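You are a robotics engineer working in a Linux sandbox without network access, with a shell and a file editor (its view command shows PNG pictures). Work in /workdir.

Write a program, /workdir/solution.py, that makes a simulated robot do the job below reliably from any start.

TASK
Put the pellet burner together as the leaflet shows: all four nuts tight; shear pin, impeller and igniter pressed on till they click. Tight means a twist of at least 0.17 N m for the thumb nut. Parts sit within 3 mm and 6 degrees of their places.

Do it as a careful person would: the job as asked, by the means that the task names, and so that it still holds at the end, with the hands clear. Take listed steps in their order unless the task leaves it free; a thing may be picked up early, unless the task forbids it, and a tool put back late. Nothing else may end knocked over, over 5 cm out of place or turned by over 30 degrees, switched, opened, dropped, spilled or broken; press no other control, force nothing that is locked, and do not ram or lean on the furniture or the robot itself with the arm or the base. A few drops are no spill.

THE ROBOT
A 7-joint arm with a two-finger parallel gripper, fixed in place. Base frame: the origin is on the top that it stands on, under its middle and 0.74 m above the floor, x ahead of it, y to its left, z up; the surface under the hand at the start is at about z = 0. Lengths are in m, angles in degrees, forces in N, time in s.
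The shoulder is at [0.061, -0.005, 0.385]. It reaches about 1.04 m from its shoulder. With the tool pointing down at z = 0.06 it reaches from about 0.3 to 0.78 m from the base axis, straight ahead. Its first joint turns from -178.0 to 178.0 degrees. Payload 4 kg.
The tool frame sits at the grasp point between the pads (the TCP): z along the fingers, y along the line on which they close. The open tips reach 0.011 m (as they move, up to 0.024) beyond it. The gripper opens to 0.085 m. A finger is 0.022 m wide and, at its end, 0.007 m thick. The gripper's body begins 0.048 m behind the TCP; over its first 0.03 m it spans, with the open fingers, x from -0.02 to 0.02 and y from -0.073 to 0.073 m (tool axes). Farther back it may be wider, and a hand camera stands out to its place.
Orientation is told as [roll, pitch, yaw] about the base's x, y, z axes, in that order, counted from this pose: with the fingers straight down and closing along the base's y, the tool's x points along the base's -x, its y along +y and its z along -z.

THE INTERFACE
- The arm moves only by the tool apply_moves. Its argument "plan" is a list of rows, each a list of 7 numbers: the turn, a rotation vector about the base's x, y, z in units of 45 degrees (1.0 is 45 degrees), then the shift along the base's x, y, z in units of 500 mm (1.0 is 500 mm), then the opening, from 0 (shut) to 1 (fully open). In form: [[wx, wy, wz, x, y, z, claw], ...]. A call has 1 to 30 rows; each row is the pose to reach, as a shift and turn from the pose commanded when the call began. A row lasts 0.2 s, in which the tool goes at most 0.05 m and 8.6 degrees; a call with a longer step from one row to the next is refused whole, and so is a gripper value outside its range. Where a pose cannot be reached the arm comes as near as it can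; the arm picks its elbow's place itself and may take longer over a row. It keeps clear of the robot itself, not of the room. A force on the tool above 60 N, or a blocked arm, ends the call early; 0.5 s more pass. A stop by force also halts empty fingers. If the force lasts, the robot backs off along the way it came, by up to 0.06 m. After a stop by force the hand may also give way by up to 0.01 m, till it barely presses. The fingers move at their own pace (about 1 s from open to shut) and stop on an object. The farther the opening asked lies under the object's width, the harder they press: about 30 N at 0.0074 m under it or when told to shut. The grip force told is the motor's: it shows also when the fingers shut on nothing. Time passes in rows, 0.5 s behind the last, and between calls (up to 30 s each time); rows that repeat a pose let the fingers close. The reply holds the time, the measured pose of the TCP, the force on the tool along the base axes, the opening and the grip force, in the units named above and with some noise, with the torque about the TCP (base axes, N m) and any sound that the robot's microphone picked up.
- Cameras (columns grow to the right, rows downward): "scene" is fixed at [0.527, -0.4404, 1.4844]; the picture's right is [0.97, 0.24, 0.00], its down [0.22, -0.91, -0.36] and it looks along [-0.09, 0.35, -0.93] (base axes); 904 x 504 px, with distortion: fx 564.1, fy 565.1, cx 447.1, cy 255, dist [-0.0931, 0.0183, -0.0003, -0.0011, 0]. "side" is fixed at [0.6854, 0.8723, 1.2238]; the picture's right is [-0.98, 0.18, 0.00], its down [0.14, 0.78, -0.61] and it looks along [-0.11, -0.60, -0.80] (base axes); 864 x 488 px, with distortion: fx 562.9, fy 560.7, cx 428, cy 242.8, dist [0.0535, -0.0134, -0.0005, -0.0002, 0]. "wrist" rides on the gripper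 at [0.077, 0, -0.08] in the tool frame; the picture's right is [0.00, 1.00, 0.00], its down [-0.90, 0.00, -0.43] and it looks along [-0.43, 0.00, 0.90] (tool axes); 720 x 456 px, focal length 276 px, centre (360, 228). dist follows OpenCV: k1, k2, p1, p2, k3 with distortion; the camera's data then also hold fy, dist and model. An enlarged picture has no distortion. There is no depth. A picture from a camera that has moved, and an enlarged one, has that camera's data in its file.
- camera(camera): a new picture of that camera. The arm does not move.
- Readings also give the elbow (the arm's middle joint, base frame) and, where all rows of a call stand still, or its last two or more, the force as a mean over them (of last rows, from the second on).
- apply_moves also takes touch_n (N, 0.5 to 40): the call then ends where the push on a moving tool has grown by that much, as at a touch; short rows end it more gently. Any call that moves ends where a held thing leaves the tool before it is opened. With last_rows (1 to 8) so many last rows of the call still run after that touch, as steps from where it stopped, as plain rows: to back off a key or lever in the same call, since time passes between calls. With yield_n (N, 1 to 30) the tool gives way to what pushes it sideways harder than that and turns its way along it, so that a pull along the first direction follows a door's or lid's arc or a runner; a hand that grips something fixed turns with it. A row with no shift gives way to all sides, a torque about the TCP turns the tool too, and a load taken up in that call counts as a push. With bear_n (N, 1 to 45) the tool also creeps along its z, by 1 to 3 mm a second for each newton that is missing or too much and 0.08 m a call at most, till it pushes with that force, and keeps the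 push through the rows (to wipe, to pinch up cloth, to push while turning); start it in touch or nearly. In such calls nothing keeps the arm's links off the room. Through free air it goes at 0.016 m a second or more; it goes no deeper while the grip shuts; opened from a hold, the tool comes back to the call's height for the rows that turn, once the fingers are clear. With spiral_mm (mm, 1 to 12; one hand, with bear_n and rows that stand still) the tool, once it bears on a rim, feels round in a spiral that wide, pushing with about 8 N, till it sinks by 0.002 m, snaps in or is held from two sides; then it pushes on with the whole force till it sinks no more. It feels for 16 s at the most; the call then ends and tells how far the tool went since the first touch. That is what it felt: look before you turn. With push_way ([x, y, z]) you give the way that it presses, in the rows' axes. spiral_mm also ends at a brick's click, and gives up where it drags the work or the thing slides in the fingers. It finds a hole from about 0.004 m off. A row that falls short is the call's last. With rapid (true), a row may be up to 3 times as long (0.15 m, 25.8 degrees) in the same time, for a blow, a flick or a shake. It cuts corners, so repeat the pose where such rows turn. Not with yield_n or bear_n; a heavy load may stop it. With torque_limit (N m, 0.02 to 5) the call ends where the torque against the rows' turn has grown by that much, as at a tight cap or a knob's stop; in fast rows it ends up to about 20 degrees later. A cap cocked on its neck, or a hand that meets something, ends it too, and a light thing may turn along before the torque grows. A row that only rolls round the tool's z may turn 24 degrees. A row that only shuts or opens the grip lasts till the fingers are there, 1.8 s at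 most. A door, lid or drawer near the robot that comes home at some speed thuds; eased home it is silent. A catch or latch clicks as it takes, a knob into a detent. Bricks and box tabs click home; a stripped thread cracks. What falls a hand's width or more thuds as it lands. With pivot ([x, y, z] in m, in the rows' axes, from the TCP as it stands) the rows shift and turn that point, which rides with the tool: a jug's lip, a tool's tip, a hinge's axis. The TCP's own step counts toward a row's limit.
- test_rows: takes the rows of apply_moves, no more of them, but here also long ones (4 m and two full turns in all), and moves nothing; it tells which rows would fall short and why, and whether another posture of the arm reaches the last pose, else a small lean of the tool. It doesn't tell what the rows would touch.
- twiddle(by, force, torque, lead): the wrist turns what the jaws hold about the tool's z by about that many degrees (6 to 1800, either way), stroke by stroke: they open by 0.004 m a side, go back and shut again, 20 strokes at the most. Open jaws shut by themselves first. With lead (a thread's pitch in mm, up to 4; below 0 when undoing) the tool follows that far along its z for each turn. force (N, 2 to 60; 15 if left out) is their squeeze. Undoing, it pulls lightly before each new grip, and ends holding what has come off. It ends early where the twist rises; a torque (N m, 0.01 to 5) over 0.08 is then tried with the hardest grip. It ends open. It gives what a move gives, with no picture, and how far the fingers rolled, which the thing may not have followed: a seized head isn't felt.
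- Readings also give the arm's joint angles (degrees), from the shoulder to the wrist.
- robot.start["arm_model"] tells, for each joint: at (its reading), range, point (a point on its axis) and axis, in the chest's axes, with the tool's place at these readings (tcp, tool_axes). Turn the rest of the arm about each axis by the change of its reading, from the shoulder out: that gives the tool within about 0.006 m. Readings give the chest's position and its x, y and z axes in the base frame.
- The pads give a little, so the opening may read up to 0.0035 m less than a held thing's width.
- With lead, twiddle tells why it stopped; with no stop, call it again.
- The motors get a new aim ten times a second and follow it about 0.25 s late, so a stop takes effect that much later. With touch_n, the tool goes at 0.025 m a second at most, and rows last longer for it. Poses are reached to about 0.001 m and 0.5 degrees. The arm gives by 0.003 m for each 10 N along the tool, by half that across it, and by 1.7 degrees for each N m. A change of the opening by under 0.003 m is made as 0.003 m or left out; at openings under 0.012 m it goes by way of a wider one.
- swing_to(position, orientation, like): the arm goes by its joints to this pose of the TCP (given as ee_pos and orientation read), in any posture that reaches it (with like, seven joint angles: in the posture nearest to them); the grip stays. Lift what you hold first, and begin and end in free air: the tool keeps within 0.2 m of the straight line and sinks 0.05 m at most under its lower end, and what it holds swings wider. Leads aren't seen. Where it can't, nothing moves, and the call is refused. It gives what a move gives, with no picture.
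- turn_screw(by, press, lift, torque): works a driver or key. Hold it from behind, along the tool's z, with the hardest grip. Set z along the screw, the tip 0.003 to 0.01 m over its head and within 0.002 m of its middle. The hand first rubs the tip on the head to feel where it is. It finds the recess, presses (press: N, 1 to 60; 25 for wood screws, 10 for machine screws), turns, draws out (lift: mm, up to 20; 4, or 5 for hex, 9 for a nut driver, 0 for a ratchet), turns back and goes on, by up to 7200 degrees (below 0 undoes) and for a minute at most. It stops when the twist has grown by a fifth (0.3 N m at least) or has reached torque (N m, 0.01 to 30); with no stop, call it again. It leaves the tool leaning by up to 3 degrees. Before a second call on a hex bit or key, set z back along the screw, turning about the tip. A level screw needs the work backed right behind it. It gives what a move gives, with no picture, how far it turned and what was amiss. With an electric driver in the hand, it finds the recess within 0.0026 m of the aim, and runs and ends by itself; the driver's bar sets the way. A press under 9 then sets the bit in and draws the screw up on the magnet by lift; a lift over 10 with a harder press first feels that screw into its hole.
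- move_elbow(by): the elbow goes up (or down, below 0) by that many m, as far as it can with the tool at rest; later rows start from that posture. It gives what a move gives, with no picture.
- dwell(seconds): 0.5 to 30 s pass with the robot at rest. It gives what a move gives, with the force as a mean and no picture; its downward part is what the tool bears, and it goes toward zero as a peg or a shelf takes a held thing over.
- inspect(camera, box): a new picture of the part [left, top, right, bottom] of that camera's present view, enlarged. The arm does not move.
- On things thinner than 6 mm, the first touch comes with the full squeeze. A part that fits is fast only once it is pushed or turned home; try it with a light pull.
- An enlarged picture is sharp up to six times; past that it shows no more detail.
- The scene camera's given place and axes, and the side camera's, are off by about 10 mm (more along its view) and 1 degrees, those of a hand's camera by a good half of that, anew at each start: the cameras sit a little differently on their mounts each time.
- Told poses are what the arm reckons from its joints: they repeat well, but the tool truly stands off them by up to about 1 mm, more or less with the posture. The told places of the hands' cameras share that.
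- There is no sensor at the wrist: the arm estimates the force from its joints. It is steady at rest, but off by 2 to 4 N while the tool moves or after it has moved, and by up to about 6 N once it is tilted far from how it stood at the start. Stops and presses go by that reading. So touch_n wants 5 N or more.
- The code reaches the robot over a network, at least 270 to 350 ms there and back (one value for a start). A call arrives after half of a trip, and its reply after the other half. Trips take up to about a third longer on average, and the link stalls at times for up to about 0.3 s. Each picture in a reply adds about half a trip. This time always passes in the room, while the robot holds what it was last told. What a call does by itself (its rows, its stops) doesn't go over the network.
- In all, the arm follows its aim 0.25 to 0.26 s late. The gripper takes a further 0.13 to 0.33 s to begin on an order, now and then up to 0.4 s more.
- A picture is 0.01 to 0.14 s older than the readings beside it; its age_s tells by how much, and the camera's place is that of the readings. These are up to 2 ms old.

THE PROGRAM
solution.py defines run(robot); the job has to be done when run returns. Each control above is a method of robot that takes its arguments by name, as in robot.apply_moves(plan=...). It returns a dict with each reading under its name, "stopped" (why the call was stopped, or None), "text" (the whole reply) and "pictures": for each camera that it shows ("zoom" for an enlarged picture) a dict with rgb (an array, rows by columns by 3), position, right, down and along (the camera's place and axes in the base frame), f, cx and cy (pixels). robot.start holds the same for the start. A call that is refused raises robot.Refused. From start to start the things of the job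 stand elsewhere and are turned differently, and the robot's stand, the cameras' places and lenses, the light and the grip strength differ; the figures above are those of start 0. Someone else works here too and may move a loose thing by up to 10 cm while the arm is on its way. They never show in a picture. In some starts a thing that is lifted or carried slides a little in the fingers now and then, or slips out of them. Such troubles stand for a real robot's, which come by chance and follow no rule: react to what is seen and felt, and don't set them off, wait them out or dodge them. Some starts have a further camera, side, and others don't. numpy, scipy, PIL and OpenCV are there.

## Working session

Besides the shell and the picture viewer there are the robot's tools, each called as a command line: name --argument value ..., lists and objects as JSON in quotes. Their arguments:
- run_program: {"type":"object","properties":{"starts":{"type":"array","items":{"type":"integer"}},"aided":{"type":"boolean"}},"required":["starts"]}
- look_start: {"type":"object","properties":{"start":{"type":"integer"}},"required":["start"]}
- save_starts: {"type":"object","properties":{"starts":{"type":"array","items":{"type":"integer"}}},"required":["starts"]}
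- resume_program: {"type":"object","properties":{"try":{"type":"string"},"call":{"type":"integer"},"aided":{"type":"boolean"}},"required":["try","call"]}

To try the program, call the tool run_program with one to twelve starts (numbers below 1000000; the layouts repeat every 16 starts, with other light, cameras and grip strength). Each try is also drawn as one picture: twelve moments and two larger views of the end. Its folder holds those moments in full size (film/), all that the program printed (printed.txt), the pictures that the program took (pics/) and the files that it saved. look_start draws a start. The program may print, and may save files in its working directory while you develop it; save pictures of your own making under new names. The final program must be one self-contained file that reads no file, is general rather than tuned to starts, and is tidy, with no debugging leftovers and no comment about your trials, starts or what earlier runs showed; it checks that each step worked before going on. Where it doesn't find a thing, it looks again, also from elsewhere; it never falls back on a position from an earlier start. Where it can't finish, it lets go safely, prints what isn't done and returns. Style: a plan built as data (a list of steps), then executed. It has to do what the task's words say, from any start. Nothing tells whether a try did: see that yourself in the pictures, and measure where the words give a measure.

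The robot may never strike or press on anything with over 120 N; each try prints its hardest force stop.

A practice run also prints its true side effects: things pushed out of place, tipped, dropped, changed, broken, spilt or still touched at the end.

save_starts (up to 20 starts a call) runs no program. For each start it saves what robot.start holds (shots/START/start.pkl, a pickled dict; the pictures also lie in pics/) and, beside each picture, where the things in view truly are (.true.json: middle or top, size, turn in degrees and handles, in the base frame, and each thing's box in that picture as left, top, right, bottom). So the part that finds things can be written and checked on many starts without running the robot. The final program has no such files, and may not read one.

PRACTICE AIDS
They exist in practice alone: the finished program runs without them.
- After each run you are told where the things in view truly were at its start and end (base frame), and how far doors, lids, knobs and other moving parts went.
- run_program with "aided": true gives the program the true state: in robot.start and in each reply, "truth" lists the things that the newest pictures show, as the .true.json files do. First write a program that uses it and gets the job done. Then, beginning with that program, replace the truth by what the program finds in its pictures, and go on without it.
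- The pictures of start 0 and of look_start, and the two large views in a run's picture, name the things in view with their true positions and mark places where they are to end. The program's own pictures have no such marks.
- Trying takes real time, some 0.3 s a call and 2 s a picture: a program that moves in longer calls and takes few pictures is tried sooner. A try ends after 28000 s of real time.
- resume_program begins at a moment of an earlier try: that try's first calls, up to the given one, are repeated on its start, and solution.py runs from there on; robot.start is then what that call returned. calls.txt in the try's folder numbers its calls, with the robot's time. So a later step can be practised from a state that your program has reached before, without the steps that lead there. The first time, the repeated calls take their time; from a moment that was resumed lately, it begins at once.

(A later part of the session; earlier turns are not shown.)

run_program --starts '[0,1,4,7,11,12,13,14]' --aided true

```text
start 0: the program ran to its end; ended at 879 s after 487 calls; force stops 0; side effects: none; picture: runs/018_start0/film.png
truly, at the start (base frame, m): fire pot middle [0.319, -0.224, 0.03], turned 66.0 degrees; flame spreader middle [-0.031, -0.194, 0.023], turned 45.0 degrees; combustion fan middle [0.441, 0.285, 0.013], turned -157.0 degrees; fan guard middle [0.61, 0.409, 0.004], turned -59.0 degrees; auger motor middle [0.64, 0.185, 0.037], turned -135.0 degrees; nylon bearing middle [0.752, -0.002, 0.014], turned -143.0 degrees; auger middle [0.547, -0.092, 0.02], turned 50.0 degrees; auger cover middle [0.868, 0.065, 0.024], turned 116.0 degrees; pellet funnel middle [0.236, 0.013, 0.023], turned -77.0 degrees; thumb nut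 middle [0.336, -0.418, 0.012], turned -100.0 degrees; thumb nut middle [0.277, -0.334, 0.012], turned -35.0 degrees; thumb nut middle [0.249, -0.075, 0.012], turned 116.0 degrees; thumb nut middle [0.205, -0.429, 0.012], turned -177.0 degrees; igniter rod middle [0.183, -0.236, 0.046], turned -116.0 degrees; cooling impeller middle [0.736, 0.24, 0.011], turned 152.0 degrees; shear pin middle [0.165, -0.272, 0.054], turned -116.0 degrees
truly, at the end (base frame, m): fire pot middle [0.345, -0.051, 0.045], turned 45.0 degrees; flame spreader middle [-0.031, -0.194, 0.023], turned 45.0 degrees; combustion fan middle [0.441, 0.285, 0.013], turned -157.0 degrees; fan guard middle [0.61, 0.409, 0.004], turned -59.0 degrees; auger motor middle [0.64, 0.185, 0.037], turned -135.0 degrees; nylon bearing middle [0.752, -0.002, 0.014], turned -143.0 degrees; auger middle [0.547, -0.092, 0.02], turned 50.0 degrees; auger cover middle [0.868, 0.065, 0.024], turned 116.0 degrees; pellet funnel middle [0.236, 0.013, 0.023], turned -77.0 degrees; thumb nut middle [0.336, -0.418, 0.012], turned -100.0 degrees; thumb nut middle [0.301, -0.007, 0.074], turned -27.0 degrees; thumb nut middle [0.249, -0.075, 0.012], turned 116.0 degrees; thumb nut middle [0.389, -0.095, 0.075], turned -68.0 degrees; igniter rod middle [0.183, -0.236, 0.046], turned -116.0 degrees; cooling impeller middle [0.736, 0.24, 0.011], turned 152.0 degrees; shear pin middle [0.165, -0.272, 0.054], turned -116.0 degrees
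The burner is put together.

start 1: the program ran to its end; ended at 905 s after 479 calls; force stops 0; side effects: none; picture: runs/018_start1/film.png
truly, at the start (base frame, m): fire pot middle [0.036, -0.246, 0.03], turned 167.0 degrees; flame spreader middle [0.334, -0.316, 0.023], turned -80.0 degrees; combustion fan middle [0.318, 0.178, 0.013], turned 154.0 degrees; fan guard middle [0.199, 0.242, 0.004], turned -38.0 degrees; auger motor middle [0.286, 0.384, 0.037], turned -172.0 degrees; nylon bearing middle [0.418, 0.265, 0.014], turned 170.0 degrees; auger middle [0.457, -0.184, 0.019], turned -68.0 degrees; auger cover middle [0.504, 0.235, 0.024], turned 89.0 degrees; pellet funnel middle [0.472, -0.331, 0.023], turned 145.0 degrees; thumb nut middle [0.148, -0.398, 0.012], turned -54.0 degrees; thumb nut middle [0.212, -0.468, 0.012], turned 137.0 degrees; thumb nut middle [0.257, -0.626, 0.012], turned -51.0 degrees; thumb nut middle [0.345, -0.613, 0.012], turned 51.0 degrees; igniter rod middle [0.385, -0.414, 0.046], turned -57.0 degrees; cooling impeller middle [0.34, 0.282, 0.011], turned -151.0 degrees; shear pin middle [0.407, -0.447, 0.054], turned -57.0 degrees
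truly, at the end (base frame, m): fire pot middle [0.281, -0.192, 0.044], turned 90.0 degrees; flame spreader middle [0.334, -0.316, 0.023], turned -80.0 degrees; combustion fan middle [0.318, 0.178, 0.013], turned 154.0 degrees; fan guard middle [0.199, 0.242, 0.004], turned -38.0 degrees; auger motor middle [0.286, 0.384, 0.037], turned -172.0 degrees; nylon bearing middle [0.418, 0.265, 0.014], turned 170.0 degrees; auger middle [0.457, -0.184, 0.019], turned -68.0 degrees; auger cover middle [0.504, 0.235, 0.024], turned 89.0 degrees; pellet funnel middle [0.472, -0.331, 0.023], turned 145.0 degrees; thumb nut middle [0.342, -0.192, 0.074], turned -72.0 degrees; thumb nut middle [0.218, -0.192, 0.074], turned 101.0 degrees; thumb nut middle [0.257, -0.626, 0.012], turned -51.0 degrees; thumb nut middle [0.345, -0.613, 0.012], turned 51.0 degrees; igniter rod middle [0.385, -0.414, 0.046], turned -57.0 degrees; cooling impeller middle [0.34, 0.282, 0.011], turned -151.0 degrees; shear pin middle [0.407, -0.447, 0.054], turned -57.0 degrees
The burner is put together.

start 4: the program ran to its end; ended at 983 s after 502 calls; force stops 0; side effects: none; picture: runs/018_start4/film.png
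truly, at the start (base frame, m): fire pot middle [0.31, -0.346, 0.03], turned -82.0 degrees; flame spreader middle [0.571, -0.466, 0.023], turned 171.0 degrees; combustion fan middle [0.146, 0.15, 0.013], turned -71.0 degrees; fan guard middle [0.171, 0.269, 0.004], turned -64.0 degrees; auger motor middle [0.496, 0.287, 0.037], turned -87.0 degrees; nylon bearing middle [0.449, 0.206, 0.014], turned -51.0 degrees; auger middle [0.434, 0.037, 0.013], turned 80.0 degrees; auger cover middle [0.34, 0.395, 0.024], turned 160.0 degrees; pellet funnel middle [0.568, -0.351, 0.023], turned 170.0 degrees; thumb nut middle [0.215, -0.466, 0.012], turned 108.0 degrees; thumb nut middle [0.41, -0.191, 0.012], turned -17.0 degrees; thumb nut middle [0.103, -0.152, 0.012], turned 93.0 degrees; thumb nut middle [0.169, -0.402, 0.012], turned 153.0 degrees; igniter rod middle [0.302, -0.448, 0.046], turned -107.0 degrees; cooling impeller middle [0.281, 0.172, 0.011], turned -136.0 degrees; shear pin middle [0.291, -0.487, 0.054], turned -107.0 degrees
truly, at the end (base frame, m): fire pot middle [0.28, -0.193, 0.045], turned -90.0 degrees; flame spreader middle [0.571, -0.466, 0.023], turned 171.0 degrees; combustion fan middle [0.146, 0.15, 0.013], turned -71.0 degrees; fan guard middle [0.171, 0.269, 0.004], turned -64.0 degrees; auger motor middle [0.496, 0.287, 0.037], turned -87.0 degrees; nylon bearing middle [0.449, 0.206, 0.014], turned -51.0 degrees; auger middle [0.434, 0.037, 0.013], turned 80.0 degrees; auger cover middle [0.34, 0.395, 0.024], turned 160.0 degrees; pellet funnel middle [0.568, -0.351, 0.023], turned 170.0 degrees; thumb nut middle [0.218, -0.192, 0.074], turned 120.0 degrees; thumb nut middle [0.41, -0.191, 0.012], turned -17.0 degrees; thumb nut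 middle [0.103, -0.152, 0.012], turned 93.0 degrees; thumb nut middle [0.342, -0.192, 0.074], turned 151.0 degrees; igniter rod middle [0.302, -0.448, 0.046], turned -107.0 degrees; cooling impeller middle [0.281, 0.172, 0.011], turned -136.0 degrees; shear pin middle [0.291, -0.487, 0.054], turned -107.0 degrees
The burner is put together.

start 7: the program ran to its end; ended at 1058 s after 578 calls; force stops 0; side effects: none; picture: runs/018_start7/film.png
truly, at the start (base frame, m): fire pot middle [0.161, -0.423, 0.03], turned 1.0 degrees; flame spreader middle [0.335, -0.516, 0.023], turned 2.0 degrees; combustion fan middle [0.233, 0.386, 0.013], turned 145.0 degrees; fan guard middle [0.135, 0.315, 0.004], turned -118.0 degrees; auger motor middle [0.327, 0.179, 0.037], turned -110.0 degrees; nylon bearing middle [0.278, 0.304, 0.014], turned -1.0 degrees; auger middle [0.428, 0.202, 0.014], turned 87.0 degrees; auger cover middle [0.542, 0.203, 0.024], turned 120.0 degrees; pellet funnel middle [0.468, -0.207, 0.023], turned -25.0 degrees; thumb nut middle [0.111, -0.279, 0.012], turned 85.0 degrees; thumb nut middle [0.383, -0.298, 0.012], turned 173.0 degrees; thumb nut middle [0.112, -0.142, 0.012], turned 140.0 degrees; thumb nut middle [0.403, -0.481, 0.012], turned -48.0 degrees; igniter rod middle [0.299, -0.336, 0.046], turned -96.0 degrees; cooling impeller middle [0.462, 0.419, 0.011], turned 180.0 degrees; shear pin middle [0.294, -0.375, 0.054], turned -96.0 degrees
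truly, at the end (base frame, m): fire pot middle [0.28, -0.193, 0.044], turned 90.0 degrees; flame spreader middle [0.335, -0.516, 0.023], turned 2.0 degrees; combustion fan middle [0.233, 0.386, 0.013], turned 145.0 degrees; fan guard middle [0.135, 0.315, 0.004], turned -118.0 degrees; auger motor middle [0.327, 0.179, 0.037], turned -110.0 degrees; nylon bearing middle [0.278, 0.304, 0.014], turned -1.0 degrees; auger middle [0.428, 0.202, 0.014], turned 87.0 degrees; auger cover middle [0.542, 0.203, 0.024], turned 120.0 degrees; pellet funnel middle [0.468, -0.207, 0.023], turned -25.0 degrees; thumb nut middle [0.111, -0.279, 0.012], turned 85.0 degrees; thumb nut middle [0.342, -0.192, 0.074], turned 137.0 degrees; thumb nut middle [0.112, -0.142, 0.012], turned 140.0 degrees; thumb nut middle [0.218, -0.192, 0.074], turned -108.0 degrees; igniter rod middle [0.299, -0.336, 0.046], turned -96.0 degrees; cooling impeller middle [0.462, 0.419, 0.011], turned 180.0 degrees; shear pin middle [0.294, -0.375, 0.054], turned -96.0 degrees
pot: a move was stopped: stopped in row 2: the held thing left the tool; the commanded pose is now the measured one
The burner is put together.

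start 11: the program ran to its end; ended at 808 s after 451 calls; force stops 0; side effects: none; picture: runs/018_start11/film.png
truly, at the start (base frame, m): fire pot middle [0.748, -0.132, 0.03], turned 138.0 degrees; flame spreader middle [0.925, -0.15, 0.023], turned 15.0 degrees; combustion fan middle [0.309, -0.164, 0.013], turned 71.0 degrees; fan guard middle [0.107, 0.294, 0.004], turned 109.0 degrees; auger motor middle [0.306, 0.137, 0.037], turned -29.0 degrees; nylon bearing middle [0.365, 0.223, 0.014], turned -127.0 degrees; auger middle [0.535, 0.127, 0.02], turned -56.0 degrees; auger cover middle [0.389, 0.341, 0.024], turned -5.0 degrees; pellet funnel middle [0.63, -0.293, 0.023], turned -56.0 degrees; thumb nut middle [0.476, -0.332, 0.012], turned -82.0 degrees; thumb nut middle [0.58, -0.436, 0.012], turned 163.0 degrees; thumb nut middle [0.361, -0.254, 0.012], turned 87.0 degrees; thumb nut middle [0.809, -0.328, 0.012], turned 131.0 degrees; igniter rod middle [0.686, -0.342, 0.046], turned -42.0 degrees; cooling impeller middle [0.196, 0.189, 0.011], turned -60.0 degrees; shear pin middle [0.716, -0.368, 0.054], turned -42.0 degrees
truly, at the end (base frame, m): fire pot middle [0.546, -0.15, 0.045], turned 135.0 degrees; flame spreader middle [0.925, -0.15, 0.023], turned 15.0 degrees; combustion fan middle [0.309, -0.164, 0.013], turned 71.0 degrees; fan guard middle [0.107, 0.294, 0.004], turned 109.0 degrees; auger motor middle [0.306, 0.137, 0.037], turned -29.0 degrees; nylon bearing middle [0.365, 0.223, 0.014], turned -127.0 degrees; auger middle [0.535, 0.127, 0.02], turned -56.0 degrees; auger cover middle [0.389, 0.341, 0.024], turned -5.0 degrees; pellet funnel middle [0.63, -0.293, 0.023], turned -56.0 degrees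; thumb nut middle [0.59, -0.106, 0.074], turned -122.0 degrees; thumb nut middle [0.502, -0.194, 0.076], turned -74.0 degrees; thumb nut middle [0.361, -0.254, 0.012], turned 87.0 degrees; thumb nut middle [0.809, -0.328, 0.012], turned 131.0 degrees; igniter rod middle [0.686, -0.342, 0.046], turned -42.0 degrees; cooling impeller middle [0.196, 0.189, 0.011], turned -60.0 degrees; shear pin middle [0.716, -0.368, 0.054], turned -42.0 degrees
The burner is put together.

start 12: the program ran to its end; ended at 856 s after 476 calls; force stops 0; side effects: none; picture: runs/018_start12/film.png
truly, at the start (base frame, m): fire pot middle [0.224, -0.248, 0.03], turned -98.0 degrees; flame spreader middle [0.142, -0.515, 0.023], turned 86.0 degrees; combustion fan middle [0.238, 0.083, 0.013], turned -25.0 degrees; fan guard middle [0.458, 0.358, 0.004], turned 13.0 degrees; auger motor middle [0.809, 0.159, 0.037], turned 9.0 degrees; nylon bearing middle [0.513, 0.155, 0.014], turned -92.0 degrees; auger middle [0.46, -0.162, 0.02], turned -140.0 degrees; auger cover middle [0.598, 0.087, 0.024], turned -106.0 degrees; pellet funnel middle [0.096, -0.413, 0.023], turned -171.0 degrees; thumb nut middle [0.312, -0.319, 0.012], turned -161.0 degrees; thumb nut middle [0.087, -0.188, 0.012], turned -78.0 degrees; thumb nut middle [-0.054, -0.148, 0.012], turned -79.0 degrees; thumb nut middle [0.398, -0.42, 0.012], turned 74.0 degrees; igniter rod middle [0.059, -0.305, 0.046], turned -149.0 degrees; cooling impeller middle [0.765, 0.046, 0.011], turned -24.0 degrees; shear pin middle [0.025, -0.325, 0.054], turned -149.0 degrees
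truly, at the end (base frame, m): fire pot middle [0.275, -0.122, 0.045], turned 46.0 degrees; flame spreader middle [0.142, -0.515, 0.023], turned 86.0 degrees; combustion fan middle [0.238, 0.083, 0.013], turned -25.0 degrees; fan guard middle [0.458, 0.358, 0.004], turned 13.0 degrees; auger motor middle [0.809, 0.159, 0.037], turned 9.0 degrees; nylon bearing middle [0.513, 0.155, 0.014], turned -92.0 degrees; auger middle [0.46, -0.162, 0.02], turned -140.0 degrees; auger cover middle [0.598, 0.087, 0.024], turned -106.0 degrees; pellet funnel middle [0.096, -0.413, 0.023], turned -171.0 degrees; thumb nut middle [0.318, -0.165, 0.076], turned 5.0 degrees; thumb nut middle [0.087, -0.188, 0.012], turned -78.0 degrees; thumb nut middle [-0.054, -0.148, 0.012], turned -79.0 degrees; thumb nut middle [0.231, -0.078, 0.074], turned 112.0 degrees; igniter rod middle [0.059, -0.305, 0.046], turned -149.0 degrees; cooling impeller middle [0.765, 0.046, 0.011], turned -24.0 degrees; shear pin middle [0.025, -0.325, 0.054], turned -149.0 degrees
The burner is put together.

start 13: the program ran to its end; ended at 879 s after 469 calls; force stops 0; side effects: none; picture: runs/018_start13/film.png
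truly, at the start (base frame, m): fire pot middle [0.657, -0.079, 0.03], turned -2.0 degrees; flame spreader middle [0.846, 0.038, 0.023], turned 177.0 degrees; combustion fan middle [0.322, -0.101, 0.013], turned 95.0 degrees; fan guard middle [0.098, 0.264, 0.004], turned 58.0 degrees; auger motor middle [0.249, 0.235, 0.037], turned 53.0 degrees; nylon bearing middle [0.08, 0.413, 0.014], turned -79.0 degrees; auger middle [0.447, 0.213, 0.02], turned -54.0 degrees; auger cover middle [0.252, 0.425, 0.024], turned -133.0 degrees; pellet funnel middle [0.625, 0.063, 0.023], turned -53.0 degrees; thumb nut middle [0.564, 0.019, 0.012], turned 48.0 degrees; thumb nut middle [0.441, -0.301, 0.012], turned -49.0 degrees; thumb nut middle [0.761, -0.332, 0.012], turned 133.0 degrees; thumb nut middle [0.737, -0.154, 0.012], turned -178.0 degrees; igniter rod middle [0.676, -0.24, 0.046], turned -46.0 degrees; cooling impeller middle [0.316, 0.353, 0.011], turned -133.0 degrees; shear pin middle [0.704, -0.269, 0.054], turned -46.0 degrees
truly, at the end (base frame, m): fire pot middle [0.476, -0.08, 0.044], turned -45.0 degrees; flame spreader middle [0.846, 0.038, 0.023], turned 177.0 degrees; combustion fan middle [0.322, -0.101, 0.013], turned 95.0 degrees; fan guard middle [0.098, 0.264, 0.004], turned 58.0 degrees; auger motor middle [0.249, 0.235, 0.037], turned 53.0 degrees; nylon bearing middle [0.08, 0.413, 0.014], turned -79.0 degrees; auger middle [0.447, 0.213, 0.02], turned -54.0 degrees; auger cover middle [0.252, 0.425, 0.024], turned -133.0 degrees; pellet funnel middle [0.625, 0.063, 0.023], turned -53.0 degrees; thumb nut middle [0.564, 0.019, 0.012], turned 48.0 degrees; thumb nut middle [0.431, -0.123, 0.074], turned -92.0 degrees; thumb nut middle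 [0.761, -0.332, 0.012], turned 133.0 degrees; thumb nut middle [0.519, -0.035, 0.074], turned 119.0 degrees; igniter rod middle [0.676, -0.24, 0.046], turned -46.0 degrees; cooling impeller middle [0.316, 0.353, 0.011], turned -133.0 degrees; shear pin middle [0.704, -0.269, 0.054], turned -46.0 degrees
The burner is put together.

start 14: the program ran to its end; ended at 920 s after 496 calls; force stops 0; side effects: none; picture: runs/018_start14/film.png
truly, at the start (base frame, m): fire pot middle [0.363, -0.485, 0.03], turned -70.0 degrees; flame spreader middle [0.429, -0.685, 0.023], turned 101.0 degrees; combustion fan middle [0.471, -0.056, 0.013], turned -89.0 degrees; fan guard middle [0.357, 0.032, 0.004], turned 20.0 degrees; auger motor middle [0.59, 0.104, 0.037], turned 11.0 degrees; nylon bearing middle [0.141, 0.237, 0.014], turned -97.0 degrees; auger middle [0.458, -0.214, 0.02], turned -104.0 degrees; auger cover middle [0.447, 0.093, 0.024], turned -100.0 degrees; pellet funnel middle [0.495, -0.49, 0.023], turned 68.0 degrees; thumb nut middle [0.081, -0.266, 0.012], turned -89.0 degrees; thumb nut middle [0.233, -0.723, 0.012], turned -172.0 degrees; thumb nut middle [0.499, -0.575, 0.012], turned -154.0 degrees; thumb nut middle [0.132, -0.597, 0.012], turned -20.0 degrees; igniter rod middle [0.199, -0.543, 0.046], turned -77.0 degrees; cooling impeller middle [0.243, 0.141, 0.011], turned -172.0 degrees; shear pin middle [0.208, -0.582, 0.054], turned -77.0 degrees
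truly, at the end (base frame, m): fire pot middle [0.28, -0.342, 0.044], turned -90.0 degrees; flame spreader middle [0.429, -0.685, 0.023], turned 101.0 degrees; combustion fan middle [0.471, -0.056, 0.013], turned -89.0 degrees; fan guard middle [0.357, 0.032, 0.004], turned 20.0 degrees; auger motor middle [0.59, 0.104, 0.037], turned 11.0 degrees; nylon bearing middle [0.141, 0.237, 0.014], turned -97.0 degrees; auger middle [0.458, -0.214, 0.02], turned -104.0 degrees; auger cover middle [0.447, 0.093, 0.024], turned -100.0 degrees; pellet funnel middle [0.495, -0.49, 0.023], turned 68.0 degrees; thumb nut middle [0.081, -0.266, 0.012], turned -89.0 degrees; thumb nut middle [0.233, -0.723, 0.012], turned -172.0 degrees; thumb nut middle [0.218, -0.342, 0.074], turned 115.0 degrees; thumb nut middle [0.342, -0.342, 0.074], turned -15.0 degrees; igniter rod middle [0.199, -0.543, 0.046], turned -77.0 degrees; cooling impeller middle [0.243, 0.141, 0.011], turned -172.0 degrees; shear pin middle [0.208, -0.582, 0.054], turned -77.0 degrees
nut: a swing was stopped: the held thing left the tool; the commanded pose is now the measured one
The burner is put together.
```

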